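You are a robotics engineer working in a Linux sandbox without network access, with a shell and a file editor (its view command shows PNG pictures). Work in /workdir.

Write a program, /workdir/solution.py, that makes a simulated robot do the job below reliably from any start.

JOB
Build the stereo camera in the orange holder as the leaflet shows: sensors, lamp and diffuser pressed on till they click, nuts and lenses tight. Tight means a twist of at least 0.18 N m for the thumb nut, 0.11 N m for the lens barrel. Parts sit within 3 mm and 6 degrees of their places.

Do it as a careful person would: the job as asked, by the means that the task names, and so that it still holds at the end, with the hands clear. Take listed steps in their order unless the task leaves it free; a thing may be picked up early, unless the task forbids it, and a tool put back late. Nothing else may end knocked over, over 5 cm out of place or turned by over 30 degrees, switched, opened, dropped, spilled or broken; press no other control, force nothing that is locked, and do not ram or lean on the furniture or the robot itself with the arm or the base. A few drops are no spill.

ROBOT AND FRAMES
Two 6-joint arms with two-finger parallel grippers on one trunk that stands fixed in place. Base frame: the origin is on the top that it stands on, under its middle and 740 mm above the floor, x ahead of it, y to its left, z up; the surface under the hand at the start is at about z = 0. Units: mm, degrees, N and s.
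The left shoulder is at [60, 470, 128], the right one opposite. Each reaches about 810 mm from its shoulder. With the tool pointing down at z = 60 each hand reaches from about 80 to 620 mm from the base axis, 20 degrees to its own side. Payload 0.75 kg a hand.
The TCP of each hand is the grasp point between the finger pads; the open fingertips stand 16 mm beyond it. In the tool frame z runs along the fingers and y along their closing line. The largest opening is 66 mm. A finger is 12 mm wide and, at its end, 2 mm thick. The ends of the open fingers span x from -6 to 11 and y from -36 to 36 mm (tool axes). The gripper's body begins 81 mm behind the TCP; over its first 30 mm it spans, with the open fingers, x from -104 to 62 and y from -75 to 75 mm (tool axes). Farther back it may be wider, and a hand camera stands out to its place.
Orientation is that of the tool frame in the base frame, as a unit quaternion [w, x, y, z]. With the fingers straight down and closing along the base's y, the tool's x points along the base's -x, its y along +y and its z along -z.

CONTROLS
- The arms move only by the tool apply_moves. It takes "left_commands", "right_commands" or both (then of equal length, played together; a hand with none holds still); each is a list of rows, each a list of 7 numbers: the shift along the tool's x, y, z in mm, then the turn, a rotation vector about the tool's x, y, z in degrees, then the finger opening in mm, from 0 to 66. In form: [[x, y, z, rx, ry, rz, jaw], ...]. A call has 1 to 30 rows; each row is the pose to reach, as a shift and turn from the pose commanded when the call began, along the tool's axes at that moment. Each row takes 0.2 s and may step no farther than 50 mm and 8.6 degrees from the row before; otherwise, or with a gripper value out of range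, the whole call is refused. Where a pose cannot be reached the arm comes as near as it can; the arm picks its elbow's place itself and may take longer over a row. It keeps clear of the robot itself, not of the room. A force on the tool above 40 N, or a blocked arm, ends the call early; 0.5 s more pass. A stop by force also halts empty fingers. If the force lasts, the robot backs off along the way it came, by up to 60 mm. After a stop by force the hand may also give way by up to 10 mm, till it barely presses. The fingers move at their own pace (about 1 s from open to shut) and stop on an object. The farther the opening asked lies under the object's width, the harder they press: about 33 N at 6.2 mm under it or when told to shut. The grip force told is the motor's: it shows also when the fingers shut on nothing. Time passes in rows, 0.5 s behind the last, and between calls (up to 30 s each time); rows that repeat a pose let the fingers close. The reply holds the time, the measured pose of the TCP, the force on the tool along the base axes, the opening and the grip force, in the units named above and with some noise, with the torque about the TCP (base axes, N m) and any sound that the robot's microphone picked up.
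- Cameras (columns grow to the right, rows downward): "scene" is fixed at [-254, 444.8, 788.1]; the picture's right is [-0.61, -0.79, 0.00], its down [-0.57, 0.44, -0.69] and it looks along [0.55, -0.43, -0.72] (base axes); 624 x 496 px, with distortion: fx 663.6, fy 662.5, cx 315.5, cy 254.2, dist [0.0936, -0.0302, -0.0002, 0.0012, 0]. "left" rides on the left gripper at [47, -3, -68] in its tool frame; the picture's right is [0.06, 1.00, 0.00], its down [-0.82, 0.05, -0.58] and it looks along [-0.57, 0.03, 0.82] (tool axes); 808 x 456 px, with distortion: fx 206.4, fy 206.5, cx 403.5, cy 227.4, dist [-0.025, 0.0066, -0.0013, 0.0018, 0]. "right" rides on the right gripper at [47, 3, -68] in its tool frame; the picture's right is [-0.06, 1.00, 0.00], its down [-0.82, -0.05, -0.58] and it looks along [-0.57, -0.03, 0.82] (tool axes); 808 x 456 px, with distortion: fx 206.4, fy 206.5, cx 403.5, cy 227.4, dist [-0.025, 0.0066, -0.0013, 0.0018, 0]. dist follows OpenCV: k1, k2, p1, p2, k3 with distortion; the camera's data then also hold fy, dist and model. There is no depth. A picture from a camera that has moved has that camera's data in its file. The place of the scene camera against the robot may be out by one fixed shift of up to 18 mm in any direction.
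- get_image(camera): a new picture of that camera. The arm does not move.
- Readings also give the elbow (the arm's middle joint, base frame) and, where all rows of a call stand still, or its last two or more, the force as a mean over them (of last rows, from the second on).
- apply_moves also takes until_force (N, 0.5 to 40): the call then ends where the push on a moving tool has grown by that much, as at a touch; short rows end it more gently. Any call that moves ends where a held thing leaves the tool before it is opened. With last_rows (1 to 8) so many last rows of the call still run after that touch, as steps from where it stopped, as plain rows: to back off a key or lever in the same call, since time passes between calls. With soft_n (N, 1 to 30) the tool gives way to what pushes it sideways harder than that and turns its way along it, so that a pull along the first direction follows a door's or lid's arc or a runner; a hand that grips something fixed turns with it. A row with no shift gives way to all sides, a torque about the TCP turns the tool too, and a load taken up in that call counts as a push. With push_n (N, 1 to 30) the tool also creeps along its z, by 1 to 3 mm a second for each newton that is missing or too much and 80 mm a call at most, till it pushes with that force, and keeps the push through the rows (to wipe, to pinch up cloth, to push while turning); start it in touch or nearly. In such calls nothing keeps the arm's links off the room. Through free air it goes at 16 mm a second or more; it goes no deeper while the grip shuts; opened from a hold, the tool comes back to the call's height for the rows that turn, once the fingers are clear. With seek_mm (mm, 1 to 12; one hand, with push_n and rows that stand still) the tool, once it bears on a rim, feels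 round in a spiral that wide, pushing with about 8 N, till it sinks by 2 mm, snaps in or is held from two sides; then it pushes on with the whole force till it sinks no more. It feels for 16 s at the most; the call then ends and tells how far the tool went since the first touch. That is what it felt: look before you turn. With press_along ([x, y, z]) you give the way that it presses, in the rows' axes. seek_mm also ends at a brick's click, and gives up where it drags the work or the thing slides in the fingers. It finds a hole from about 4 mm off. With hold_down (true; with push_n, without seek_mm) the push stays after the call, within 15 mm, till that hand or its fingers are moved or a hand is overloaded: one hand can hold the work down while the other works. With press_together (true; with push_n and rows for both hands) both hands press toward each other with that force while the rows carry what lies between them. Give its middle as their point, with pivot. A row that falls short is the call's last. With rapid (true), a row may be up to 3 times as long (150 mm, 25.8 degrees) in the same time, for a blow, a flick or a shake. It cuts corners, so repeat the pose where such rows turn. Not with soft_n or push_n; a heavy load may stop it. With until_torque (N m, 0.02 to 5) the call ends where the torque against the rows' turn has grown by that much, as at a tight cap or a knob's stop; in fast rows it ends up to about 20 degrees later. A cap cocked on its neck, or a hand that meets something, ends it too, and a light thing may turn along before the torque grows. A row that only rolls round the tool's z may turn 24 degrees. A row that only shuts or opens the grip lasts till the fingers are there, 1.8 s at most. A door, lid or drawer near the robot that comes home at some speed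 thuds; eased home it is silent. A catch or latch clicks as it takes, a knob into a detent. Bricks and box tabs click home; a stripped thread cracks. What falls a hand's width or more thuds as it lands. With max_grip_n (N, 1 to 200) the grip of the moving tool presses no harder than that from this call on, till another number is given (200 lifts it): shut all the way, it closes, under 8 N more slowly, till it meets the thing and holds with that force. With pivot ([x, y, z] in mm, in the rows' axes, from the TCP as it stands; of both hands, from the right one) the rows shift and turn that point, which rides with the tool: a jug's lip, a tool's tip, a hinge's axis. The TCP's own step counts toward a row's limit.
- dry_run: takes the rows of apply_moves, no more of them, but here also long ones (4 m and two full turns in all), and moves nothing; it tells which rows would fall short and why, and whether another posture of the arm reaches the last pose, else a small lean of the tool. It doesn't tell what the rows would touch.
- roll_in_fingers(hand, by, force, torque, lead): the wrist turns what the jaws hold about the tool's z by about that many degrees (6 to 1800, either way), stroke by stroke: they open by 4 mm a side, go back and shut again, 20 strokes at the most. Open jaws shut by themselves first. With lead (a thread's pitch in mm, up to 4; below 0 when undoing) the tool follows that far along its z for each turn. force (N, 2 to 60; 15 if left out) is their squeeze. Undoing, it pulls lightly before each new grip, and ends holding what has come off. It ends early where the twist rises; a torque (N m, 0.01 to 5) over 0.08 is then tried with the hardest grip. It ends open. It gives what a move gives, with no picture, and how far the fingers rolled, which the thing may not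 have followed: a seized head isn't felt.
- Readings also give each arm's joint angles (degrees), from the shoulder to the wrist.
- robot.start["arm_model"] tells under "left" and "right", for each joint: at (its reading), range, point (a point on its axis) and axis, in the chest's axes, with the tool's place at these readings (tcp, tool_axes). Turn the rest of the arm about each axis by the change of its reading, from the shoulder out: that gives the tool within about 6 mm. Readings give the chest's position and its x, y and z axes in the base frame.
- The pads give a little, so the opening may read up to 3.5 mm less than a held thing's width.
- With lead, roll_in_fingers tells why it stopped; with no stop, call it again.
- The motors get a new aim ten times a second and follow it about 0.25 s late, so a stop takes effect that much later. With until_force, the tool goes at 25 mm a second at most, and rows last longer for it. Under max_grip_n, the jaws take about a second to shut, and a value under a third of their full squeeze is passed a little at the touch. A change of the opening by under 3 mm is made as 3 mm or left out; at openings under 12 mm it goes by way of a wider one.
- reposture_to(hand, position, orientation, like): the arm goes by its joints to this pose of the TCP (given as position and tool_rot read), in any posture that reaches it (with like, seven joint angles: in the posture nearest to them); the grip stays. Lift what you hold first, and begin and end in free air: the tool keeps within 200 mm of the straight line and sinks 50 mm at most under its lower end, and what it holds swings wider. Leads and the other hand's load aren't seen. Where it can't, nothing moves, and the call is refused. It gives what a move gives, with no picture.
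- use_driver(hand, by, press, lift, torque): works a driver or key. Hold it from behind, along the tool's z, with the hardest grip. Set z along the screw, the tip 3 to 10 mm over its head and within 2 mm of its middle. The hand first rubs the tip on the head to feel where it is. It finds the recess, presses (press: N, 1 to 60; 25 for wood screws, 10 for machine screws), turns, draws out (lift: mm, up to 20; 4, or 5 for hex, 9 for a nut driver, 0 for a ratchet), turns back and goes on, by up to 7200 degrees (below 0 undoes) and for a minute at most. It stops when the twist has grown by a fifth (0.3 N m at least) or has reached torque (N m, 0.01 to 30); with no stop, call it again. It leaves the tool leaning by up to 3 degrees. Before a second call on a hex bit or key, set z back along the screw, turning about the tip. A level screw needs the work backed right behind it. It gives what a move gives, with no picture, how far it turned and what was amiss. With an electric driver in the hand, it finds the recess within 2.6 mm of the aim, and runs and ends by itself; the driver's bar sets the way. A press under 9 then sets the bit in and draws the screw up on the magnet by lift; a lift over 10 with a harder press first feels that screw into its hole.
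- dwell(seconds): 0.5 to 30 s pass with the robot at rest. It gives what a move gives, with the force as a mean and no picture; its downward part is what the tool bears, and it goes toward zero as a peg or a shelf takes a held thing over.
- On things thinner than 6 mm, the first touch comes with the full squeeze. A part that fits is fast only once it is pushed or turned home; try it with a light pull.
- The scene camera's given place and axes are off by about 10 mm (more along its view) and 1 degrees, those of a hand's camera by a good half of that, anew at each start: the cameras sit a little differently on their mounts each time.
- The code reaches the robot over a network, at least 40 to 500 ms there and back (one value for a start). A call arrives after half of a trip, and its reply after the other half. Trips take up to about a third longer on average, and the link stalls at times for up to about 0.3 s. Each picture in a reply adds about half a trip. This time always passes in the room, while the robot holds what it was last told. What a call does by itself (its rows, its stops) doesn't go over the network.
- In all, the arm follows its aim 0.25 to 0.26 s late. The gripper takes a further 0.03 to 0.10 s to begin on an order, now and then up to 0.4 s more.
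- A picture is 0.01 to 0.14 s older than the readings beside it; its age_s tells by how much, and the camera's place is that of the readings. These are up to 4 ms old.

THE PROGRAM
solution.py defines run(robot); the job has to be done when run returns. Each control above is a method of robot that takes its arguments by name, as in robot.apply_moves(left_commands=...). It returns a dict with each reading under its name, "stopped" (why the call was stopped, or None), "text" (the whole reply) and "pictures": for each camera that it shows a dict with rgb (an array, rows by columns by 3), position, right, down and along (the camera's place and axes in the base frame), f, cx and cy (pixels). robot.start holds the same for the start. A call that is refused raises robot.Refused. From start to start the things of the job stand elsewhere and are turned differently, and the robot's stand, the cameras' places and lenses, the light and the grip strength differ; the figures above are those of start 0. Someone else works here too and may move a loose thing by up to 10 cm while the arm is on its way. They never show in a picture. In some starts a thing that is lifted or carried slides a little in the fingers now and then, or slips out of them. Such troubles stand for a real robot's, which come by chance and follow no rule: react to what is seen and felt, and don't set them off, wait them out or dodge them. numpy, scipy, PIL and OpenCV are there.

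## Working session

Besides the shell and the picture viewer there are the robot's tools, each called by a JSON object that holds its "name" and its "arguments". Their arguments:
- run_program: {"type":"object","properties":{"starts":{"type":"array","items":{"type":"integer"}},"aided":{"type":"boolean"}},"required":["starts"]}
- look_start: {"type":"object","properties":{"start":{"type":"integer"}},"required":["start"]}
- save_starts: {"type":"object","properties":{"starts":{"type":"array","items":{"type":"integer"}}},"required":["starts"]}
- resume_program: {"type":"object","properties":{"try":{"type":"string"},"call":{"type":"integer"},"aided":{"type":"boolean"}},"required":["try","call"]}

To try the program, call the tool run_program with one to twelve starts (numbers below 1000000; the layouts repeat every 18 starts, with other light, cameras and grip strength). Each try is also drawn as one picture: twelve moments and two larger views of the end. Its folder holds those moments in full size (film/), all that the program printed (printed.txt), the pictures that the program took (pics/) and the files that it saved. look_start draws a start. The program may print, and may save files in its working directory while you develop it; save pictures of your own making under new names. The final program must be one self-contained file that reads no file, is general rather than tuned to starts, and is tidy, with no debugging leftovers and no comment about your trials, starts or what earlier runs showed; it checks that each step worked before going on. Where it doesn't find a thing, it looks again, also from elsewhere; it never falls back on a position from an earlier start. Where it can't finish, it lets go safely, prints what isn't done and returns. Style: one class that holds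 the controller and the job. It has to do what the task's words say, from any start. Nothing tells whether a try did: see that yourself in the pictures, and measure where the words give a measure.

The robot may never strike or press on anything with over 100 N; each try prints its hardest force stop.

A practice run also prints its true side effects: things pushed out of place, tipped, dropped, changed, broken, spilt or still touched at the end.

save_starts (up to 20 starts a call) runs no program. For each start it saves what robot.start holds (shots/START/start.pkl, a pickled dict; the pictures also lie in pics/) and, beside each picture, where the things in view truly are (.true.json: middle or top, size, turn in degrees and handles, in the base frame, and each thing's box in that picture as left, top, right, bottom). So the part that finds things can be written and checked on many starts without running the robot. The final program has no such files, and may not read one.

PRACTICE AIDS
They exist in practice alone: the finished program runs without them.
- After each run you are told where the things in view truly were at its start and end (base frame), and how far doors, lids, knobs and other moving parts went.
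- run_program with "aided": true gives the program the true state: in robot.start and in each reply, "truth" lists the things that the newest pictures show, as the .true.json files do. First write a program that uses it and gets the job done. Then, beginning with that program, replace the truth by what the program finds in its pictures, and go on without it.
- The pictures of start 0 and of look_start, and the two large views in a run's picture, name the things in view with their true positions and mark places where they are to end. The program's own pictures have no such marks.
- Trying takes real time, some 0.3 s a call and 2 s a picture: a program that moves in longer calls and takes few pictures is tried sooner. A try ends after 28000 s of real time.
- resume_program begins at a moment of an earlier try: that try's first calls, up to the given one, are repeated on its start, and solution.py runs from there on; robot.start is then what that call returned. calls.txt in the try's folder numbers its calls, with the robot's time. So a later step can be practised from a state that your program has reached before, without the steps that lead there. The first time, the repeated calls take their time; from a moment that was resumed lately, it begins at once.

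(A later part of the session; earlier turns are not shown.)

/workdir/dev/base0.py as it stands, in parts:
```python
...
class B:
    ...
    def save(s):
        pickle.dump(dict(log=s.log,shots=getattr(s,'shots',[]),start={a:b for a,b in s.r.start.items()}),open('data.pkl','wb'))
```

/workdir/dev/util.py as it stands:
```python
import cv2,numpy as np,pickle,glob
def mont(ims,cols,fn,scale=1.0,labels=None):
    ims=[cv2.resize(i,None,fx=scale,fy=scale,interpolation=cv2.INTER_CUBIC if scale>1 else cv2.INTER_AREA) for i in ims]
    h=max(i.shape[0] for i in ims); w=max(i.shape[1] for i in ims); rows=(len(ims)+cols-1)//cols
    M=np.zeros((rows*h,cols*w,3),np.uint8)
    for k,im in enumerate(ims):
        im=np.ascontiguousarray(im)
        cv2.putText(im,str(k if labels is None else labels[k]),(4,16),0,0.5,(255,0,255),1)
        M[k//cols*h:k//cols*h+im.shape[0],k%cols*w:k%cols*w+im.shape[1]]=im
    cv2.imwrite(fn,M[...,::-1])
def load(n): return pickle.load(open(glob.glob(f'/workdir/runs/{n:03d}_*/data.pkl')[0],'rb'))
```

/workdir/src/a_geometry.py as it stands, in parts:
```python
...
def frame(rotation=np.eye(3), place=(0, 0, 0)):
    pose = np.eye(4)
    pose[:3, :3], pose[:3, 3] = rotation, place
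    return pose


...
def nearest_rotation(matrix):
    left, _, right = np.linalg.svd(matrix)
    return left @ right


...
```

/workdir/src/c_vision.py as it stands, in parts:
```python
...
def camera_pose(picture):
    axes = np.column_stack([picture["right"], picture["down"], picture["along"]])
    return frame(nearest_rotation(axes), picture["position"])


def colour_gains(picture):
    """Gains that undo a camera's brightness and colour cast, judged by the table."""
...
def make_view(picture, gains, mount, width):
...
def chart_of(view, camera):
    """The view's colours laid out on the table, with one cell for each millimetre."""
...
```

```bash
cd /workdir; ls runs/038_start77/pics | tr '\n' ' '; sed -n '148,182p' runs/038_start77/calls.txt | cut -c1-200; cat dev/lib.py | head -80; cat dev/wrap.py
```

```text
000_left.json 000_left.png 000_right.json 000_right.png 000_scene.json 000_scene.png 003_left.json 003_left.png 007_right.json 007_right.png 010_left.json 010_left.png 012_right.json 012_right.png 015_left.json 015_left.png 017_right.json 017_right.png 021_left.json 021_left.png 024_left.json 024_left.png 026_left.json 026_left.png 035_left.json 035_left.png 044_left.json 044_left.png 047_left.json 047_left.png 053_left.json 053_left.png 061_left.json 061_left.png 063_left.json 063_left.png 066_left.json 066_left.png 069_left.json 069_left.png 071_left.json 071_left.png 074_left.json 074_left.png 076_left.json 076_left.png 079_left.json 079_left.png 081_left.json 081_left.png 084_left.json 084_left.png 086_left.json 086_left.png 088_left.json 088_left.png 091_left.json 091_left.png 093_left.json 093_left.png 096_left.json 096_left.png 100_right.json 100_right.png 102_right.json 102_right.png 104_right.json 104_right.png 107_right.json 107_right.png 110_right.json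 110_right.png 114_left.json 114_left.png 117_left.json 117_left.png 119_left.json 119_left.png 121_left.json 121_left.png 123_left.json 123_left.png 126_left.json 126_left.png 128_left.json 128_left.png 130_left.json 130_left.png 133_left.json 133_left.png 135_left.json 135_left.png 137_left.json 137_left.png 139_left.json 139_left.png 142_left.json 142_left.png 144_left.json 144_left.png 148_left.json 148_left.png 150_left.json 150_left.png 152_left.json 152_left.png 155_left.json 155_left.png 157_left.json 157_left.png 159_left.json 159_left.png 163_right.json 163_right.png 165_right.json 165_right.png 167_right.json 167_right.png 169_right.json 169_right.png 173_right.json 173_right.png 175_right.json 175_right.png 177_right.json 177_right.png 180_right.json 180_right.png 182_right.json 182_right.png 184_right.json 184_right.png 188_right.json 188_right.png 191_right.json 191_right.png 193_right.json 193_right.png 195_right.json 195_right.png 197_right.json 197_right.png 200_right.json 200_right.png 202_right.json 202_right.png 204_right.json 204_right.png 206_right.json 206_right.png 210_right.json 210_right.png 213_right.json 213_right.png 217_right.json 217_right.png 148 310.7 s apply_moves
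149 310.9 s get_image
150 314.8 s apply_moves
151 315.0 s get_image
152 317.9 s apply_moves
153 318.8 s reposture_to
154 321.5 s apply_moves
155 321.6 s get_image
156 324.9 s apply_moves
157 325.0 s get_image
158 328.8 s apply_moves
159 329.0 s get_image
160 333.4 s apply_moves
161 333.6 s get_image
162 338.8 s apply_moves
163 338.9 s get_image
164 344.3 s apply_moves
165 344.6 s get_image
166 347.5 s apply_moves
167 347.7 s get_image
168 351.7 s apply_moves
169 351.8 s get_image
170 355.0 s apply_moves
171 355.1 s get_image
172 358.7 s apply_moves
173 359.6 s reposture_to
174 361.8 s apply_moves
175 362.0 s get_image
176 366.4 s apply_moves
177 366.6 s get_image
178 369.4 s apply_moves
179 370.4 s reposture_to
180 373.1 s apply_moves
181 373.2 s get_image
182 374.5 s apply_moves
import sys,glob,pickle,time,json
sys.path.insert(0,'/workdir/dev')
from util import mont,load
exec(compile(''.join(open(f).read() for f in sorted(glob.glob('/workdir/src/[a-z]_*.py'))),'src','exec'))
np.set_printoptions(precision=2,suppress=True,linewidth=200)
NAMES={'camera housing':HOUSING,'camera board':BOARD,'camera cover':COVER,'image sensor':SENSOR,'thumb nut':NUT,'lens barrel':LENS,'fill lamp':LAMP,'lamp diffuser':DIFFUSER,'camera leaflet':LEAFLET}
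def rd(r,h):
    w,x,y,z=r[h+'_tool_rot']; return frame(Rotation.from_quat([x,y,z,w]).as_matrix(),r[h+'_position'])
def overlay(c,arm,view,nodes,state,z=2):
    e=c.measure(arm,view,nodes,state,c.doubt,2); im=cv2.resize(np.clip(view.rgb,0,255).astype(np.uint8),None,fx=z,fy=z,interpolation=cv2.INTER_CUBIC)
    if e is not None:
        for u,g in zip(project(view,e.points),e.sharp&(np.abs(e.distance)<1)): cv2.circle(im,tuple(np.round(u*z+(z-1)/2).astype(int)),1,(0,255,0) if g else (255,0,255),-1)
    return im


# ================= development wrapper =================
import pickle, time, os, glob, io, sys
np.set_printoptions(precision=2, suppress=True, linewidth=220)
KINDS = {k.name: k for k in list(globals().values()) if isinstance(k, Kind)}
class Pk(pickle.Pickler):
    def persistent_id(s, o):
        if isinstance(o, Kind): return ('kind', o.name)
        if isinstance(o, Chain): return ('chain', tuple(o))
        if isinstance(o, Chart): return ('none', 0)
        if isinstance(o, Grip): return ('grip', tuple(o))
        if isinstance(o, Step): return ('step', STEPS.index(o))
class Up(pickle.Unpickler):
    def persistent_load(s, p): return KINDS[p[1]] if p[0] == 'kind' else STEPS[p[1]] if p[0] == 'step' else Chain(*p[1]) if p[0] == 'chain' else Grip(*p[1][:5]) if p[0] == 'grip' else None
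class Spy:
    def __init__(s, robot, n=0): s.r = robot; s.n = n; s.start = robot.start; s.Refused = robot.Refused; s.truth = robot.start.get('truth'); s.f = open('log.txt', 'w'); s.t = 0
    def __getattr__(s, name):
        def f(**k):
            r = getattr(s.r, name)(**k); s.n += 1; s.truth = r.get('truth') or s.truth; s.t = r.get('time_s', s.t)
            if name == 'get_image': s.pic = r['pictures'][k['camera']]
            else:
                known = ('position', 'tool_rot', 'wrist_force', 'ft_torque', 'width', 'finger_force', 'joint angles', 'elbow', 'mean force', 'axes', 'time_s', 'stopped', 'text', 'pictures', 'truth', 'z of', 'so far', 'z of', 'travel')
                ex = {a: b for a, b in r.items() if not a.endswith(known)}
                if [a for a in ex if 'allow' not in a] or r.get('stopped'): s.log('   *', name, (r.get('stopped') or '')[:110], {a: b for a, b in ex.items() if 'stopped' not in a and 'allow' not in a})
            return r
        return f
    def log(s, *a): print(f'{s.n} {s.t:.0f}s', *a, file=s.f, flush=True)
class Dev(CameraBuilder):
    def __init__(s, robot, mark=None):
        if mark:
            s.__dict__.update(Up(open('/workdir/runs/' + mark, 'rb')).load()); s.robot = Spy(robot, s.calls); s.note(robot.start); s.__dict__.setdefault('upset', set())
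        else: CameraBuilder.__init__(s, Spy(robot))
        s.log = s.robot.log; s.records = []
    def mark(s, name):
        s.calls = s.robot.n
        Pk(open(f'{s.robot.n}.pkl', 'wb')).dump({k: v for k, v in s.__dict__.items() if k not in ('robot', 'log', 'records', 'job')}); s.log('MARK', name)
    def fit(s, arm, view, nodes, state, doubt):
        F = CameraBuilder.fit(s, arm, view, nodes, state, doubt); cam = s.locate(arm.camera, F.state)[0]
        if sys._getframe(1).f_code.co_name == 'try_guesses': return F
        if doubt is not s.doubt and F.overall <= max(s.overall + 0.08, 0.65): return F
        s.overall = F.overall
        s.log('  fit' if doubt is s.doubt else '  LOOSEfit', arm.hand[0], f'{F.overall:.2f}', 'd', pose_gap(s.locate(arm.tool, F.state)[0], s.pose(arm.tool)).round(1), *[f'{n.kind.name[:4]}:{q:.2f}' for n, q in zip(nodes, F.support) if q > 0 or n.carrier is arm.tool])
        e = s.measure(arm, view, nodes, F.state, doubt, 2)
        rec = dict(n=s.robot.n, hand=arm.hand, rgb=np.clip(view.rgb, 0, 255).astype(np.uint8), view=(view.focal, view.centre, view.distortion, np.packbits(view.covered)), joints=arm.joints, tool=s.locate(arm.tool, F.state)[0], cam=cam, sway=F.state[arm.tool.slot],
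                   items=[(n.kind.name, inv(cam) @ s.locate(n, F.state)[0], q) for n, q in zip(nodes, F.support)], truth=s.robot.truth,
                   dots=None if e is None else (project(view, e.points), e.sharp & (np.abs(e.distance) < 1)))
        pickle.dump(rec, open(f'fit{s.robot.n:04d}.pkl', 'wb'))
        return F
    def follow(s, arm, path):
        q0, c0, b = arm.joints.copy(), inverse(arm.chain, arm.aim, arm.joints), np.zeros(6)
        r = CameraBuilder.follow(s, arm, path)
        pickle.dump(dict(n=s.robot.n, hand=arm.hand, q0=q0, c0=c0, bias=b, path=np.array(path), q=arm.joints, c=inverse(arm.chain, arm.aim, arm.joints), ok=r, by=sys._getframe(1).f_code.co_name,
                         held=s.held_by(arm) and s.held_by(arm).kind.name, chain=tuple(arm.chain), F=s.reply[arm.hand+'_wrist_force']), open('moves.pkl', 'ab'))
        return r
    def trace(s, tag, job=None):
        job = job or s.job; s.log('  ', tag, as_six(s.misfit(job)).round(1), s.state_of(job.arm))
    def wiggle_down(s, *a): s.trace('hover'); CameraBuilder.wiggle_down(s, *a); s.trace('wiggled')
    def lower(s, job):
        s.job = job; s.mark('high ' + job.part.kind.name); r = CameraBuilder.lower(s, job); s.trace(f'lowered {r}'); s.truth(job.part.kind.name); return r
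    def carry_out(s, step, place):
        s.task = [(t, p) for t in STEPS for p in t.places].index((step, place)); s.mark(f'task {s.task} {step.kind.name}'); return CameraBuilder.carry_out(s, step, place)
    def release(s, job):
        s.trace('release'); r = CameraBuilder.release(s, job); s.truth(job.part.kind.name); return r
    def is_seated(s, job):
        r = CameraBuilder.is_seated(s, job); s.log('  seated', r, job.part.kind.name, round(job.part.support, 2), as_six(s.misfit(job)).round(1)); return r
    def run_down(s, job):
        s.log('  from tool', (inv(s.pose(job.carrier) @ job.seat) @ s.pose(job.arm.tool))[:3, 3].round(1), s.state_of(job.arm))
        r = CameraBuilder.run_down(s, job); s.log('  stroke', round(r[0]), r[1], s.twist_on(job.arm), 'h', s.misfit(job)[2, 3].round(1), 'tool', (inv(s.pose(job.carrier) @ job.seat) @ s.pose(job.arm.tool))[:3, 3].round(1), s.state_of(job.arm)); return r
    def twist_on(s, arm): return s.reply[arm.hand + '_ft_torque'][2]
    def tighten(s, job):
        s.truth(job.part.kind.name); a = s.room_to_roll(job.arm); h = s.misfit(job)[2, 3].round(1); t = (inv(s.pose(job.carrier) @ job.seat) @ s.pose(job.arm.tool))[:3, 3].round(1)
        r = CameraBuilder.tighten(s, job); s.log('  tighten', r, 'by', round(a - s.room_to_roll(job.arm)), s.twist_on(job.arm), 'h', h, 'tool', t, s.state_of(job.arm)); return r
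    def truth(s, name): s.robot.truth and s.log('   truth', *[f"{t['centre'][:2]}z{t['foot_top_z'][0]} {t['yaw']} t{t['tilt']}".replace('.0', '') for t in s.robot.truth if name in t['name']])
    def check_hold(s, arm, part):
        h = s.hold_of(arm, part); b = part.base; s.quiet = 0; r = CameraBuilder.check_hold(s, arm, part)
        if part.base is not b or not r: s.log('  SLID', r, pose_gap(s.hold_of(arm, part), h).round(1), 'w', arm.width)
        return r
    def state_of(s, arm):
        r = s.reply; h = arm.hand
        return f"F{np.array(r[h+'_wrist_force']).round()} w{arm.width} g{r[h+'_finger_force']}"
def traced(name):
    def f(s, *a, **k):
        r = getattr(CameraBuilder, name)(s, *a, **k); arm = a[0] if a and hasattr(a[0], 'hand') else None; ex = []
        for x in a[1:] if arm else a:
            if isinstance(x, np.ndarray) and x.shape == (4, 4) and arm: ex += [x[:3, 3].round(), 'gap', pose_gap(x, s.pose(arm.tool)).round(1)]
            elif isinstance(x, (Job, Step)): pass
            elif isinstance(x, Grip): ex += [f'grip{x.width}/{len(x.leans)}']
            elif hasattr(x, 'kind'): ex += [x.kind.name, None if x.base is None else as_six(inv(s.pose(x.carrier)) @ s.pose(x) if x.carrier is None or s.is_built(x) else inv(s.pose(x)) @ s.pose(x.carrier) @ np.diag([-1, 1, -1, 1])).round(1)]
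            elif isinstance(x, Kind): ex += [x.name]
            elif isinstance(x, (int, float)): ex += [round(x, 1)]
        s.log(name, arm.hand[0] if arm else '', *ex, '->', r if isinstance(r, (bool, np.bool_, type(None), float, str, int)) else '.', s.state_of(arm) if arm and name not in ('travel', 'inspect') else ''); return r
    setattr(Dev, name, f)
for name in 'travel inspect pick survey install bring_near put_down leave_behind lay press level screw bear_down'.split():
    if hasattr(CameraBuilder, name): traced(name)
```

```bash
cd /workdir; cat dev/util.py; python3 - <<'E'
from PIL import Image
ims=[Image.open(f'/workdir/runs/038_start77/pics/{n}.png').convert('RGB') for n in ('173_right','180_right','182_right','210_right','061_left','063_left')]
W=Image.new('RGB',(808*2,456*3))
for i,im in enumerate(ims): W.paste(im,((i%2)*808,(i//2)*456))
W.resize((1300,1100)).save('/workdir/dev/v/a.png')
E
```

```text
import cv2,numpy as np,pickle,glob
def mont(ims,cols,fn,scale=1.0,labels=None):
    ims=[cv2.resize(i,None,fx=scale,fy=scale,interpolation=cv2.INTER_CUBIC if scale>1 else cv2.INTER_AREA) for i in ims]
    h=max(i.shape[0] for i in ims); w=max(i.shape[1] for i in ims); rows=(len(ims)+cols-1)//cols
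    M=np.zeros((rows*h,cols*w,3),np.uint8)
    for k,im in enumerate(ims):
        im=np.ascontiguousarray(im)
        cv2.putText(im,str(k if labels is None else labels[k]),(4,16),0,0.5,(255,0,255),1)
        M[k//cols*h:k//cols*h+im.shape[0],k%cols*w:k%cols*w+im.shape[1]]=im
    cv2.imwrite(fn,M[...,::-1])
def load(n): return pickle.load(open(glob.glob(f'/workdir/runs/{n:03d}_*/data.pkl')[0],'rb'))Traceback (most recent call last):
  File "<stdin>", line 5, in <module>
    fp = builtins.open(filename, "w+b")
FileNotFoundError: [Errno 2] No such file or directory: '/workdir/dev/v/a.png'
```

View /workdir/dev/v/a.png

```text
The path /workdir/dev/v/a.png does not exist. Please provide a valid path.
```

```bash
cd /workdir; python3 - <<'E'
from PIL import Image
ims=[Image.open(f'/workdir/runs/038_start77/pics/{n}.png').convert('RGB') for n in ('173_right','180_right','182_right','210_right','061_left','063_left')]
W=Image.new('RGB',(808*2,456*3))
for i,im in enumerate(ims): W.paste(im,((i%2)*808,(i//2)*456))
W.resize((1300,1100)).save('/workdir/v/a.png')
E
```

```text
(no output)
```

View /workdir/v/a.png

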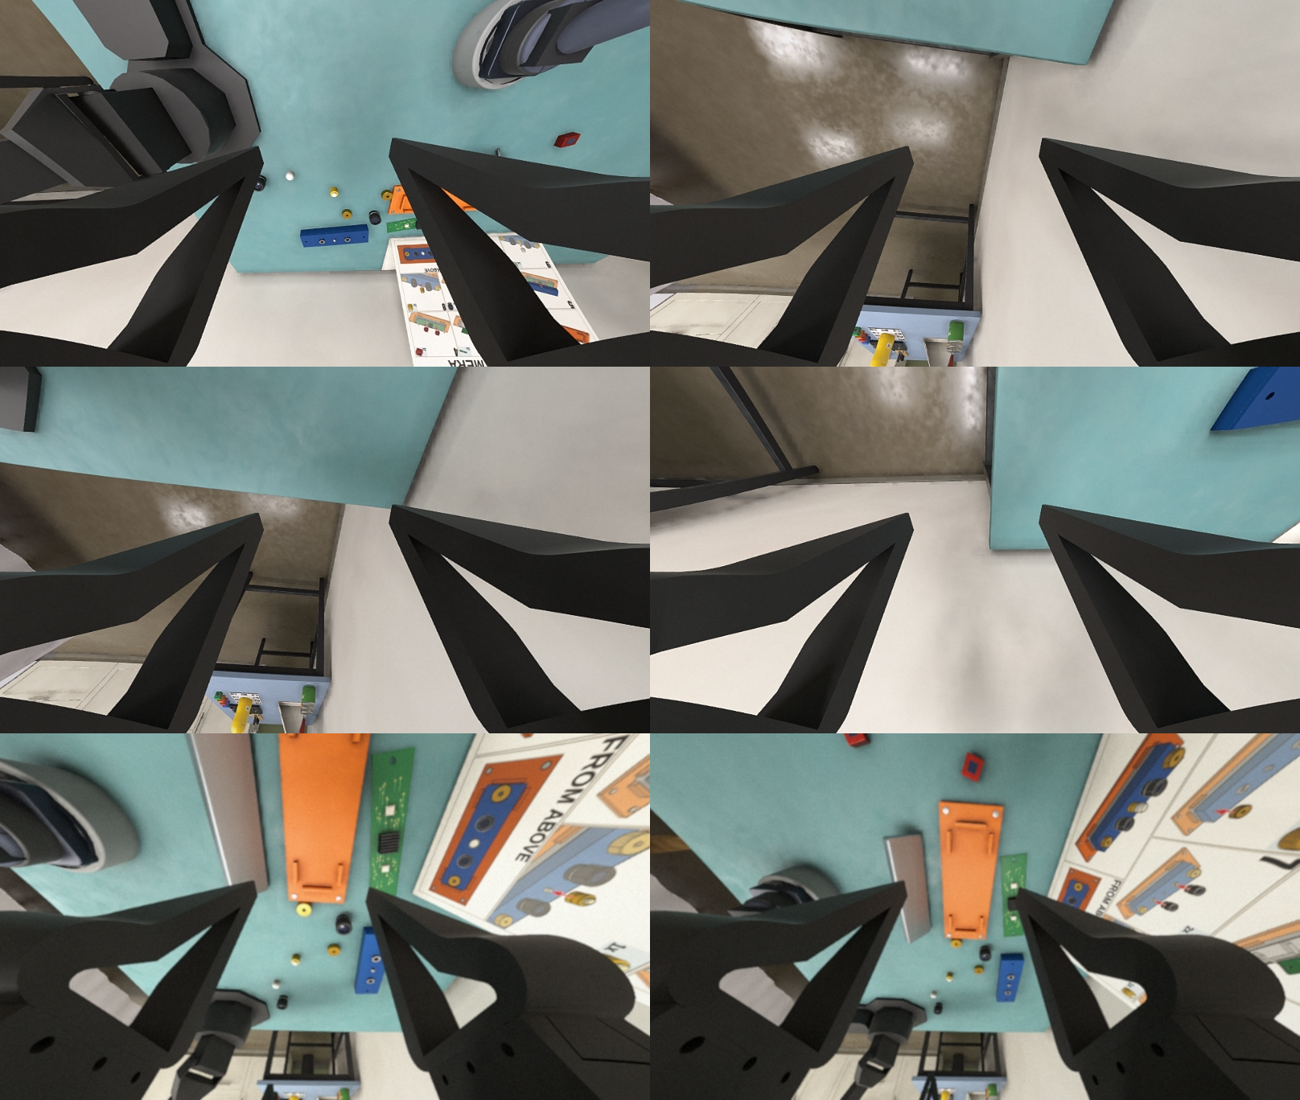

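```bash
cd /workdir/dev; cat > t5.py <<'E'
from lib import *
from PIL import Image
import os
out=[]
for run in sorted(glob.glob('/workdir/runs/038_start*')):
    files=sorted(glob.glob(run+'/pics/*_[lr]*.json'))[:8]
    step=4.0; corner=np.array([-300.,-800.]); grid=np.mgrid[:280,:400].T*step+corner
    T=0;S=0;RGB=0
    for f in files:
        p=json.load(open(f)); p['rgb']=np.array(Image.open(f[:-5]+'.png').convert('RGB'))
        hand='left' if 'left' in f else 'right'
        if os.path.basename(f).startswith('000'): globals()['g'+hand]=colour_gains(p)
        cam=camera_pose(p); mount=frame(nearest_rotation(np.array([[0,1,0],[-.82,0,-.58],[-.57,0,.82]]).T),[47,0,-68])
        v=make_view(p,globals()['g'+hand],mount,66); ch=chart_of(v,cam)
        m=(grid-ch.corner).astype(np.float32)
        T=T+cv2.remap(ch.classes['table'].astype(np.float32),m,None,cv2.INTER_NEAREST)
        s=cv2.remap(ch.seen.astype(np.float32),m,None,cv2.INTER_NEAREST); S=S+s
        RGB=RGB+cv2.remap(ch.rgb,m,None,cv2.INTER_LINEAR)*s[...,None]
    im=np.clip(RGB/np.maximum(S,1)[...,None],0,255).astype(np.uint8)
    cols=(T>0).sum(0); far=corner[0]+step*np.nonzero(cols>10)[0].max()
    rows=(T>0).sum(1); ys=corner[1]+step*np.nonzero(rows>10)[0][[0,-1]]
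    print(run[-7:],far,ys)
    out.append(im[::-1].copy())
mont(out,6,'/workdir/v/a.png',0.8)
E
python3 t5.py
```

```text
start72 712.0 [-692.  620.]
start73 676.0 [-528.  780.]
start74 696.0 [-668.  648.]
start75 740.0 [-660.  632.]
start76 636.0 [-556.  684.]
start77 620.0 [-632.  632.]
start78 716.0 [-636.  648.]
start79 752.0 [-544.  696.]
start80 768.0 [-592.  692.]
start82 636.0 [-612.  644.]
start83 580.0 [-520.  692.]
start84 740.0 [-652.  616.]
```

View /workdir/v/a.png

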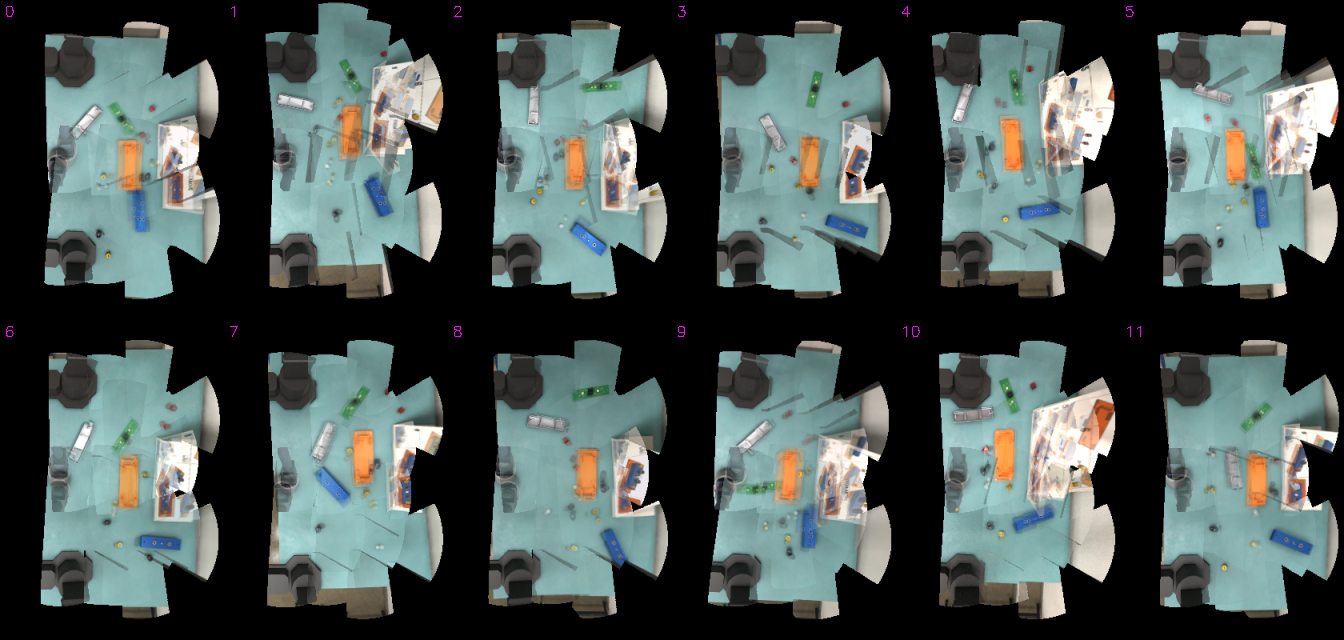

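```bash
cd /workdir; for d in runs/03[2-8]_* runs/02[6-9]_*; do grep -H -B3 -A8 "left the tool" $d/log.txt 2>/dev/null | grep -E "pick|left the tool|inspect|SLID" | cut -c6-190; done | head -70; echo; grep -A45 "MARK task 9" runs/038_start75/log.txt | cut -c1-170
```

```text
033_start54/log.txt-198 412s inspect r cover [ 374.6 -244.7   -0.    -0.     0.    94.5] -> True 
033_start54/log.txt:203 426s    * apply_moves stopped in row 6 (right hand): the held thing left the tool; the commanded pose is now the measured one {}
033_start54/log.txt-203 426s pick r cover [ 3.1  0.  22.9 -0.   0.  -0. ] grip54/1 -> True F[-1. -1. -0.] w0.0 g25.2
033_start54/log.txt-203 426s   SLID False [0. 0. 0. 0. 0. 0.] w 0.0
033_start54/log.txt-208 433s inspect r cover [ 374.2 -245.    -0.    -0.     0.    94.2] -> True 
033_start65/log.txt-281 644s pick r nut [  0.3  -0.1  19.5   0.    0.1 -30. ] grip24.5/9 -> True F[ 1.  1. -2.] w25.0 g25.0
033_start65/log.txt:282 647s    * apply_moves stopped in row 5 (right hand): the held thing left the tool; the commanded pose is now the measured one {}
033_start65/log.txt-282 647s   SLID False [0. 0. 0. 0. 0. 0.] w 0.0
034_start9/log.txt-130 286s pick l nut [ -12.3   -0.    -0.1   -0.  -125.2    0. ] grip24.5/1 -> True F[ 0.  1. -2.] w24.5 g28.1
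034_start9/log.txt:131 288s    * apply_moves stopped in row 5 (left hand): the held thing left the tool; the commanded pose is now the measured one {}
034_start9/log.txt-131 288s   SLID False [0. 0. 0. 0. 0. 0.] w 0.0
038_start72/log.txt-24 51s   SLID True [-0.1  0.1  5.6  0.6  0.2 -0. ] w 53.5
038_start72/log.txt:25 55s    * apply_moves stopped in row 8 (left hand): the held thing left the tool; the commanded pose is now the measured one {'heard': 'thud'}
038_start72/log.txt-31 72s inspect r housing [177.5 109.2  -0.    0.   -0.   61.9] -> True 
038_start76/log.txt-23 48s   SLID True [ 1.1  0.1  1.1 -0.4  9.5  0.3] w 53.6
038_start76/log.txt:24 51s    * apply_moves stopped in row 10 (left hand): the held thing left the tool; the commanded pose is now the measured one {}
038_start76/log.txt-29 59s inspect l housing [112.8 194.3   0.    0.   -0.   84.3] -> True 
038_start77/log.txt-41 84s   SLID True [-0.3  0.2  2.7  0.7 -0.2  0.1] w 53.5
038_start77/log.txt:42 88s    * apply_moves stopped in row 10 (left hand): the held thing left the tool; the commanded pose is now the measured one {}
038_start77/log.txt-49 98s inspect l housing None -> False 
038_start79/log.txt:536 1129s    * apply_moves stopped in row 3 (right hand): the held thing left the tool; the commanded pose is now the measured one {}
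038_start79/log.txt-536 1129s pick r diffuser [  3.4  -0.9  21.3  -0.   -0.1 -15. ] grip18/9 -> True F[4. 1. 1.] w0.0 g26.0
038_start79/log.txt-538 1136s   SLID False [0. 0. 0. 0. 0. 0.] w 0.0
027_start57/log.txt-160 380s pick l sensor [-0.1 -0.  19.9  0.  -0.   0. ] -> True F[ 8. -3.  1.] w21.2 g23.9
027_start57/log.txt:161 385s    * apply_moves stopped in row 18 (left hand): the held thing left the tool; the commanded pose is now the measured one {}
027_start57/log.txt-161 385s   SLID False [0. 0. 0. 0. 0. 0.] w 0.0
027_start57/log.txt-166 392s inspect l sensor [375.9 190.9  -0.    0.   -0.  159.5] -> True 
027_start66/log.txt-304 626s inspect r lens [ 461.9  -74.2   -0.     0.     0.  -169.7] -> True 
027_start66/log.txt:312 640s    * apply_moves stopped in row 7 (right hand): the held thing left the tool; the commanded pose is now the measured one {}
027_start66/log.txt-312 640s pick r lens [  0.9  -0.2  28.1  -0.2   0.  165. ] -> True F[-5. -4. -1.] w0.0 g15.1
027_start66/log.txt-312 640s   SLID False [0. 0. 0. 0. 0. 0.] w 0.0
027_start66/log.txt-317 647s inspect r lens [ 462.3  -74.5   -0.     0.     0.  -176. ] -> True 

432 874s MARK task 9 lamp
434 881s travel l [230. 400. 190.] gap [-0.3 -0.4 -0.1 -0.   0.   0.1] -> True 
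435 883s travel r [ 302. -404.  115.] gap [-0.2  0.6  0.4  0.2  0.1 -0. ] -> True 
436 883s   fit r 0.99 d [-0.1 -0.1 -0.2 -0.2  0.   0. ] hold:1.00 lamp:0.98
436 883s inspect r lamp [ 316.9 -404.6    0.     0.     0.   176.6] -> True 
437 886s travel r [ 320. -405.   52.] gap [-0.6 -0.8  0.2  0.   0.1 -0.1] -> True 
438 886s   fit r 1.00 d [ 0.  -0.1 -0.1 -0.  -0.   0. ] lamp:1.00
443 896s pick r lamp [ -3.7   0.   19.7   0.1  -0.  180. ] grip17.5/1 -> True F[ 2.  1. -1.] w16.3 g32.7
444 896s   fit r 0.94 d [-0. -0.  0. -0. -0. -0.] lamp:0.94
445 902s travel r [394. -16.  95.] gap [-0.5  0.1 -2.5 -0.2  0.1 -0.2] -> True 
446 902s   fit r 0.93 d [0.2 0.4 0.  0.1 0.  0. ] hold:1.00 cove:0.97 nut:0.40 lens:0.98 lens:0.73 lamp:1.00
446 902s MARK high lamp
448 905s   fit r 0.90 d [-0.2  0.  -0.1  0.   0.1 -0. ] hold:0.76 cove:1.00 lens:1.00 lens:0.75 lamp:1.00
451 910s    hover [-0.3 -0.3 11.  -0.1  0.1  0.1] F[-3. -4. -3.] w16.3 g33.4
452 917s    wiggled [-0.3 -0.5  3.  -0.1  0.3  0.1] F[-1. -1.  8.] w16.3 g33.0
453 917s   fit r 0.94 d [ 0. -0.  0.  0. -0. -0.] hold:1.00 cove:0.93 lens:1.00 lens:0.75 lamp:1.00
453 917s    lowered True [ 0.5  0.   3.1 -0.1  0.1  0.1] F[-1. -1.  8.] w16.3 g33.0
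453 917s    truth [391, -19]z47 -149 t1 [361, -287]z0 33 t0
454 918s    * apply_moves  {'heard': 'snap'}
455 919s bear_down r 5 -> 17.3 F[-2. -2. -0.] w16.3 g32.5
456 919s   fit r 0.92 d [-0.1 -0.   0.1 -0.   0.  -0. ] hold:1.00 cove:0.89 lens:0.98 lens:0.78 lamp:1.00
456 919s press  2 -> True 
456 919s    release [ 0.5  0.   0.6 -0.3  0.   0. ] F[-2. -2. -0.] w16.3 g32.5
459 924s   fit r 0.88 d [ 0.1  0.   0.1  0.1 -0.   0. ] hold:1.00 cove:0.98 nut:0.58 nut:0.72 lens:0.95 lens:0.69 lamp:1.00
459 924s   seated True lamp 1.0 [ 0.4  0.   1.  -0.2 -0.4 -0. ]
459 924s   seated True lamp 1.0 [ 0.4  0.   1.  -0.2 -0.4 -0. ]
459 924s   seated True lamp 1.0 [ 0.4  0.   1.  -0.2 -0.4 -0. ]
459 924s    truth [391, -19]z45 -149 t0 [361, -287]z0 33 t0
459 924s install r lamp [  0.3  -0.2  23.2   0.   -0.  -30. ] cover [-2.5  0.5 13.8  0.1  0.  -0.1] [ 0.  0. 23.] gap [-394.    15.8  -75.8   89.7 -155.8   -0. ] -> True 
459 924s MARK task 10 diffuser
460 929s travel r [ 355. -302.  115.] gap [-0.   0.8  0.7  0.   0.2 -0.1] -> True 
461 929s   fit r 0.94 d [-0.1 -0.2 -0.2 -0.1  0.  -0. ] hold:1.00 hous:0.96 cove:0.90 nut:0.84 lens:1.00 diff:1.00
461 929s inspect r diffuser [ 362.8 -287.6    0.    -0.     0.    42. ] -> True 
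462 932s travel r [ 364. -285.   47.] gap [-0.2  1.4 -0.1  0.1  0.1 -0. ] -> True 
463 932s   fit r 1.00 d [ 0.  -0.1 -0.2 -0.1  0.  -0. ] hold:1.00 diff:1.00
467 940s pick r diffuser [ 2.6  0.7 19.8 -0.   0.  15. ] grip18/1 -> True F[ 1.  2. -1.] w16.7 g33.3
468 940s   fit r 0.99 d [-0. -0. -0. -0.  0. -0.] hold:1.00 hous:0.58 cove:0.50 diff:1.00
469 946s travel r [392. -17. 110.] gap [-0.2 -0.2 -6.5 -0.4  0.7 -0.1] -> True 
470 946s   fit r 0.90 d [-0.1  0.   0.1  0.1  0.  -0. ] hold:1.00 cove:0.98 nut:0.78 lens:0.93 lens:0.74 lamp:0.94 diff:0.84
470 946s MARK high diffuser
472 949s   fit r 0.89 d [-0.1  0.   0.   0.   0.   0. ] hold:1.00 cove:0.98 nut:0.73 lens:0.98 lens:0.78 lamp:1.00 diff:0.79
475 954s    hover [ 0.1 -0.5  9.9 -0.   0.  -0.1] F[ 1.  0. -0.] w16.7 g33.0
476 961s    wiggled [-1.4  0.2  3.3  0.  -0.1 -0. ] F[10. 13.  2.] w16.7 g33.0
477 961s   fit r 0.90 d [ 0.1 -0.   0.   0.  -0.  -0. ] hold:1.00 cove:1.00 nut:0.86 lens:0.98 lens:0.75 lamp:1.00 diff:0.63
477 961s   fit r 0.91 d [ 0.1 -0.   0.   0.  -0.  -0. ] hold:1.00 cove:1.00 nut:0.86 lens:0.98 lens:0.75 lamp:0.95 diff:0.76
477 961s   SLID True [-0.1 -0.2 -0.9 -0.1 -5.5  0. ] w 16.7
```

```bash
cd /workdir; grep -A75 "MARK high diffuser" runs/038_start75/log.txt | cut -c1-170; for s in 73 74 76 78 83; do echo == $s; grep -A75 "MARK high lamp" runs/038_start$s/log.txt | grep -E "truth|hover|wiggled|bear_down|snap|level|seated|SLID"| cut -c1-120 | uniq; done
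```

```text
470 946s MARK high diffuser
472 949s   fit r 0.89 d [-0.1  0.   0.   0.   0.   0. ] hold:1.00 cove:0.98 nut:0.73 lens:0.98 lens:0.78 lamp:1.00 diff:0.79
475 954s    hover [ 0.1 -0.5  9.9 -0.   0.  -0.1] F[ 1.  0. -0.] w16.7 g33.0
476 961s    wiggled [-1.4  0.2  3.3  0.  -0.1 -0. ] F[10. 13.  2.] w16.7 g33.0
477 961s   fit r 0.90 d [ 0.1 -0.   0.   0.  -0.  -0. ] hold:1.00 cove:1.00 nut:0.86 lens:0.98 lens:0.75 lamp:1.00 diff:0.63
477 961s   fit r 0.91 d [ 0.1 -0.   0.   0.  -0.  -0. ] hold:1.00 cove:1.00 nut:0.86 lens:0.98 lens:0.75 lamp:0.95 diff:0.76
477 961s   SLID True [-0.1 -0.2 -0.9 -0.1 -5.5  0. ] w 16.7
479 964s   fit r 0.89 d [ 0.1 -0.   0.1  0.   0.  -0. ] hold:1.00 cove:1.00 nut:0.75 lens:0.96 lens:0.73 lamp:1.00 diff:0.88
482 969s    hover [-0.3 -0.   5.8  0.   0.5 -0. ] F[ 0.  0. -1.] w16.7 g32.7
483 976s    wiggled [-0.6 -0.4  7.9 -0.1 -0.6  0.1] F[-6. -8. -3.] w16.7 g33.1
484 976s   fit r 0.89 d [ 0.  -0.  -0.1 -0.   0.  -0. ] hold:1.00 cove:0.95 nut:0.76 lens:0.98 lens:0.80 lamp:1.00 diff:0.76
486 978s   fit r 0.89 d [-0.  -0.  -0.4 -0.1  0.  -0. ] hold:1.00 cove:1.00 nut:0.78 lens:0.96 lens:0.76 lamp:1.00 diff:0.71
486 978s    hover [-0.1 -0.5  8.4 -0.2 -0.6 -0. ] F[ 9. 12.  3.] w16.7 g32.9
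487 984s    * apply_moves  {'heard': 'snap'}
487 984s    wiggled [ 2.1 -0.4  2.5 -0.1 -0.4 -0. ] F[-6. -7.  3.] w16.7 g32.8
488 984s   fit r 0.89 d [ 0.  -0.   0.4  0.1 -0.   0. ] hold:0.98 cove:0.98 nut:0.82 lens:0.95 lens:0.75 lamp:1.00 diff:0.76
488 984s    lowered True [ 1.4  0.   2.7 -0.2 -0.2 -0. ] F[-6. -7.  3.] w16.7 g32.8
488 984s    truth [391, -17]z60 50 t7
489 984s   fit r 0.89 d [ 0.  -0.   0.2  0.  -0.   0. ] hold:1.00 cove:0.98 nut:0.80 lens:0.95 lens:0.77 lamp:1.00 diff:0.71
489 984s press  3 -> True 
489 984s    release [ 1.3 -0.   3.  -0.3  0.1 -0.1] F[-6. -7.  3.] w16.7 g32.8
492 989s   fit r 0.57 d [ 0.  -0.  -0.2  0.   0.  -0. ] hold:0.83 cove:0.41 nut:0.34 lens:0.68 lens:0.37 lamp:1.00 diff:0.82
492 989s   LOOSEfit r 0.86 d [ 0.  -0.7 -2.4 -0.1  0.1 -0.1] hold:1.00 cove:0.98 nut:0.76 lens:0.96 lens:0.68 lamp:1.00 diff:0.82
492 989s   seated True diffuser 0.82 [ 1.1  0.1  2.8 -0.2  0.3 -0.1]
492 989s   seated True diffuser 0.82 [ 1.1  0.1  2.8 -0.2  0.3 -0.1]
492 989s   seated True diffuser 0.82 [ 1.1  0.1  2.8 -0.2  0.3 -0.1]
492 989s    truth [391, -17]z61 50 t5
492 989s install r diffuser [ -1.   -0.1  16.    0.   -0.  179.9] lamp [  0.1  -0.1  23.3  -0.   -0.  -30. ] [ 0.  0. 16.] gap [-393.2   13.6  -60.2 -106.6  139.1   -4.8]
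494 992s travel l [230. 400. 190.] gap [ 0.3  0.2  0.9  0.  -0.   0. ] -> True 
496 1000s travel r [ 230. -400.  190.] gap [-0.6 -1.8  1.2 -0.   0.  -0.3] -> True 
496 1000s END
== 73
479 930s    hover [-0.5 -0.2  9.6  0.  -0.1  0.1] F[ 0.  0. -2.] w16.9 g32.2
480 936s    wiggled [-0.5  0.2  3.1 -0.1  0.5  0.1] F[-2.  2.  9.] w16.9 g32.0
481 936s    truth [340, 129]z48 132 t1 [229, -26]z0 26 t0
482 938s    * apply_moves  {'heard': 'snap'}
483 939s bear_down l 5 -> 11.5 F[ 2. -4.  1.] w16.9 g31.8
487 944s   seated True lamp 0.97 [ 0.6  0.1  1.5  0.1 -1.1 -0.1]
487 944s    truth [340, 130]z46 132 t1 [229, -26]z0 26 t0
498 964s   SLID True [ 0.3 -0.   0.4 -0.   6.5  0. ] w 16.9
500 968s    hover [ 0.  -0.1 10.3  0.7  0.2  0.1] F[ 3. -3. -0.] w16.9 g32.1
501 974s    wiggled [ 0.3 -1.1  0.2  0.1 -0.1  0. ] F[ 0. -0.  7.] w16.9 g32.4
502 974s    truth [339, 131]z61 38 t6
503 976s    * apply_moves  {'heard': 'snap'}
504 977s bear_down l 5 -> 16.2 F[ 1. -2.  0.] w16.9 g32.0
508 981s   seated True diffuser 0.97 [ 0.1 -0.1 -0.   0.6  0.2  0.1]
508 981s    truth [339, 130]z61 38 t2
== 74
441 800s    hover [ 0.3  0.   9.1  0.  -0.1  0.1] F[-3. -6. -3.] w16.4 g32.3
442 806s    wiggled [-0.4  0.4  2.7  0.   0.2 -0.1] F[ 2.  3. 10.] w16.4 g33.1
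443 806s    truth [341, -19]z47 -102 t2 [268, -323]z0 -180 t0
445 809s bear_down r 5 -> 15.2 F[ -9. -13.  -4.] w16.4 g33.3
446 810s    * apply_moves  {'heard': 'snap'}
447 811s bear_down r 9 -> 19.4 F[ -8. -14.  -5.] w16.4 g33.5
451 816s   seated True lamp 1.0 [ 0.4 -0.1  1.5  0.1 -1.3 -0.4]
451 816s    truth [341, -19]z45 -102 t2 [268, -323]z0 -180 t0
467 843s   SLID True [ 0.4  0.2 -1.2  0.1 -0.6 -0. ] w 16.7
468 846s    hover [-0.4 -0.4 11.3 -0.1  0.1  0.3] F[-1. -1. -1.] w16.7 g32.4
469 852s    * apply_moves  {'heard': 'snap'}
469 852s    wiggled [ 0.1  0.2  2.1 -0.1 -0.1 -0. ] F[-1. -1.  6.] w16.7 g33.0
470 852s    truth [341, -18]z61 -169 t2
474 856s   seated False diffuser 0.94 [-0.1  0.2  3.1 -0.1  0.2 -0. ]
476 858s   seated True diffuser 0.89 [ 0.2 -0.2  1.5  0.1  0.1 -0. ]
476 858s    truth [341, -19]z61 -169 t1
== 76
455 871s    hover [-0.2 -0.  11.   0.1 -0.  -0. ] F[-1.  1. -2.] w16.4 g31.9
456 877s    wiggled [ 0.6 -0.5  3.5  0.2  0.2  0.2] F[-2.  3.  8.] w16.4 g32.5
457 877s   SLID True [ 1.2  0.  -1.   0.2  2.7 -0. ] w 16.4
462 885s    hover [-0.  -0.3  8.7 -0.1 -0.1 -0.1] F[ 0.  1. -3.] w16.4 g31.6
463 891s    wiggled [-0.2  0.4  3.7  0.2  0.3  0. ] F[-3.  6.  7.] w16.4 g31.9
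464 891s    truth [291, 79]z47 -85 t3 [357, -103]z0 164 t0
466 894s bear_down l 5 -> 12.3 F[-1.  1. -1.] w16.4 g32.0
467 896s    * apply_moves  {'heard': 'snap'}
468 896s bear_down l 9 -> 22.7 F[-2.  3. -1.] w16.4 g32.1
476 908s bear_down l 9 -> 24.2 F[ 2. -3.  3.] w0.0 g22.4
479 914s level  -> None 
480 914s   seated True lamp 1.0 [ 0.   0.1  0.1  0.1 -0.   0.1]
480 914s    truth [291, 79]z45 -85 t0 [357, -103]z0 164 t0
494 946s bear_down r 4 -> 16.6 F[-0. -0. -0.] w16.7 g32.3
507 975s   SLID True [ 0.  -0.1 -1.6 -0.1 -7.3  0. ] w 16.7
511 982s    hover [-0.2  0.2 10.   0.   0.1 -0. ] F[-0. -0. -1.] w16.7 g31.6
512 988s    * apply_moves  {'heard': 'snap'}
512 988s    wiggled [ 0.2 -0.3  2.3 -0.2  0.2 -0. ] F[ 0. -2. 12.] w16.7 g32.2
513 988s    truth [291, 79]z61 124 t2
517 992s   seated True diffuser 0.82 [-0.5 -0.2  2.  -0.2  0.3  0. ]
517 992s    truth [291, 79]z61 124 t1
== 78
444 982s    hover [-0.1 -0.2 10.   0.1  0.1 -0.2] F[ 4.  4. -0.] w16.8 g29.9
445 989s    * apply_moves  {'heard': 'snap'}
445 989s    wiggled [-0.   0.   0.9 -0.1  0.2  0.1] F[2. 3. 9.] w16.8 g29.9
446 989s    truth [341, -19]z45 133 t4 [271, -172]z0 3 t0
450 996s   seated True lamp 0.97 [ 0.4  0.1  1.5  0.2 -1.9 -0.2]
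450 996s    truth [341, -19]z45 133 t4 [271, -172]z0 3 t0
463 1023s    hover [ 0.  -0.4  9.4 -0.1 -0.1  0.1] F[5. 7. 2.] w17.1 g29.9
464 1030s    * apply_moves  {'heard': 'snap'}
464 1030s    wiggled [-1.1 -0.   0.9 -0.1  0.2 -0.1] F[ 2.  2. 11.] w17.1 g29.4
465 1030s    truth [340, -20]z61 29 t1
469 1037s   seated True diffuser 0.97 [-0.4 -0.1  2.1 -0.1  0.4 -0.1]
469 1037s    truth [340, -20]z61 29 t1
== 83
510 1030s    hover [ 0.3 -0.2 10.4  0.2 -0.1  0.1] F[ 0.  1. -1.] w17.1 g26.9
511 1037s    wiggled [-0.1 -0.6  1.5 -0.3 -0.1 -0.1] F[-1.  2.  8.] w17.1 g27.1
512 1037s   SLID True [ 1.9 -0.1 -1.7 -0.1  7.  -0. ] w 17.1
512 1037s    truth [240, 128]z45 -106 t10 [155, -8]z0 -169 t0
514 1040s bear_down l 5 -> 15.8 F[ 1. -0.  4.] w17.1 g27.1
515 1041s    * apply_moves  {'heard': 'snap'}
516 1042s bear_down l 9 -> 19.5 F[-0.  2. -3.] w17.1 g27.7
524 1054s bear_down l 9 -> 27.7 F[ 2. -3.  6.] w0.0 g20.5
527 1059s level  -> None 
528 1059s   seated True lamp 1.0 [ 0.1 -0.   0.   0.2 -0.3 -0.1]
528 1059s    truth [239, 129]z45 -106 t0 [155, -8]z0 -169 t0
539 1087s   SLID True [-0.4 -0.2  1.7 -0.2  8.1  0.1] w 16.8
542 1092s    hover [-0.1 -0.3  9.6  0.1  0.1  0. ] F[ 1. -2. -1.] w16.8 g26.5
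543 1099s    wiggled [ 0.   0.2 -0.4 -0.1  0.3  0.1] F[ 1. -0.  8.] w16.8 g26.7
544 1099s    truth [239, 130]z60 134 t7
545 1100s    * apply_moves  {'heard': 'snap'}
546 1101s bear_down l 5 -> 18.2 F[ 3. -6.  3.] w16.8 g27.0
550 1105s   seated True diffuser 0.92 [ 0.3 -0.   1.3 -0.2  1.   0.1]
550 1105s    truth [240, 129]z61 134 t1
```

```bash
cd /workdir; cp -r src /tmp/src_ctx7; cat dev/edit.py; cat dev/exp22.py; cat dev/marks.txt; cat dev/exp25.py; cat build.sh; cat dev/full.py
```

```text
def sub(f,*pairs):
    s=open('/workdir/'+(f if '/' in f else 'src/'+f)).read()
    for a,b in zip(pairs[::2],pairs[1::2]):
        assert s.count(a)==1,(f,a,s.count(a))
        s=s.replace(a,b)
    open('/workdir/'+(f if '/' in f else 'src/'+f),'w').write(s)
def cut(f,a,b,new):
    s=open('/workdir/'+(f if '/' in f else 'src/'+f)).read(); i=s.index(a); j=s.index(b,i+1) if b else len(s)
    open('/workdir/'+(f if '/' in f else 'src/'+f),'w').write(s[:i]+new+s[j:])
def run(robot):
    import traceback
    MARKS = {k: v for k, v in (l.split() for l in open('/workdir/dev/marks.txt'))}
    c = Dev(robot, MARKS[os.getcwd().split('start')[-1]])
    for a in c.arms: a.grip = getattr(a, 'grip', None)
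    try:
        for step, place in [(t, p) for t in STEPS for p in t.places][c.task:c.task + int(MARKS.get('n', 99))]:
            if not c.carry_out(step, place): break
        c.stand_clear(); c.log('END', c.faults)
    except Exception: c.log('CRASH', traceback.format_exc()[-1500:]); print('DEV CRASH')
14 033_start14/169.pkl
15 033_start15/166.pkl
65 033_start65/270.pkl
class Tip(Dev):
    def put_tipped(s, arm):
        part = s.held_by(arm)
        attitude = max((pointing_down() @ leaning(lean) @ s.hold_of(arm, part) for lean in range(-MOST_LEAN, MOST_LEAN + 1)), key=tilt_of)
        attitude = resting(part.kind, attitude)
        for spot in s.free_spots(part, s.arms):
            job = Job(arm, part, None, s.seat_for(arm, part, None, spot, attitude), None)
            if job.seat is not None and s.travel(arm, s.goal_for(job, 35)) or not s.holds(arm): break
        s.check_hold(arm, part)
        s.glide(arm, s.goal_for(job, -1.5), pace=4); s.bear_down(arm, 4)
        s.leave_behind(arm); s.upset.add(part.kind.name)
    def leave_behind(s, arm):
        p = s.pose(s.held_by(arm)); s.log('PUT tilt', round(tilt_of(p)), 'tool', round(180 - tilt_of(s.pose(arm.tool))), 'at', p[:3, 3].round()); Dev.leave_behind(s, arm)
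    def inspect(s, arm, part):
        r = Dev.inspect(s, arm, part)
        if r:
            p = s.pose(part); t = min([t for t in s.robot.truth if part.kind.name in t['name']], key=lambda t: norm(np.array(t['centre'][:2]) - p[:2, 3]))
            s.log('SEEN', part.kind.name, round(tilt_of(p)), 'yaw', round(yaw_of(p)), 'true', t['tilt'], t['centre'])
        else: s.log('SEEN not', part.kind.name)
        return r
def run(robot):
    import traceback
    c = Tip(robot)
    try:
        c.survey()
        start = int(os.getcwd().split('start')[-1])
        kinds = [NUT, LENS, LAMP, DIFFUSER, SENSOR]
        for kind in (kinds + kinds)[start % 5 * 1:][:3]:
            c.search(kind)
            part = min(c.loose(kind), key=lambda p: abs(min(radius_of(a.chain, c.pose(p)) for a in c.arms) - 380))
            def grips_for(part):
                if tipping_of(c.pose(part)) == 0: return [Grip(11 if kind is LENS else 3, GRIPS[kind.name].width, GRIPS[kind.name].yaws, (l, -l)) for l in (40, 30)]
                return [g._replace(leans=(-g.leans[0],)) for g in c.grips_to_move(part)]
            for k in range(1 + (kind in (LENS, SENSOR) and start % 2)):
                arms = sorted(c.arms, key=lambda arm: radius_of(arm.chain, c.pose(part)))
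                arm = next((arm for grip in grips_for(part) for arm in arms if c.first_grip(arm, part, [grip])), arms[0])
                if c.fetch(arm, part, grips_for): c.put_tipped(arm)
            if part.base is None: continue
            c.put_on(part, None, upright(*c.pose(part)[:2, 3]), STANDING_DOUBT); c.log('RECOVER', kind.name)
            for k in range(6):
                c.empty_hands()
                if part.base is None: c.log('LOST'); break
                if not tipping_of(c.pose(part)):
                    arm = min(c.arms, key=lambda arm: radius_of(arm.chain, c.pose(part))); c.make_room(arm); arm.jaw = 66
                    if c.inspect(arm, part) and not tipping_of(c.pose(part)): c.log('STANDS after', k); break
                if part.base is not None: c.bring_near(part)
        c.stand_clear(); c.log('END')
    except Exception: c.log('CRASH', traceback.format_exc()[-1500:]); print('DEV CRASH')
#!/bin/bash
cd /workdir; cat src/[a-z]_*.py "$@" > solution.py; python3 -m py_compile solution.py
def run(robot):
    import traceback
    c = Dev(robot)
    try: c.build(); c.log('END')
    except Exception: c.log('CRASH', traceback.format_exc()[-1500:]); print('DEV CRASH')
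```

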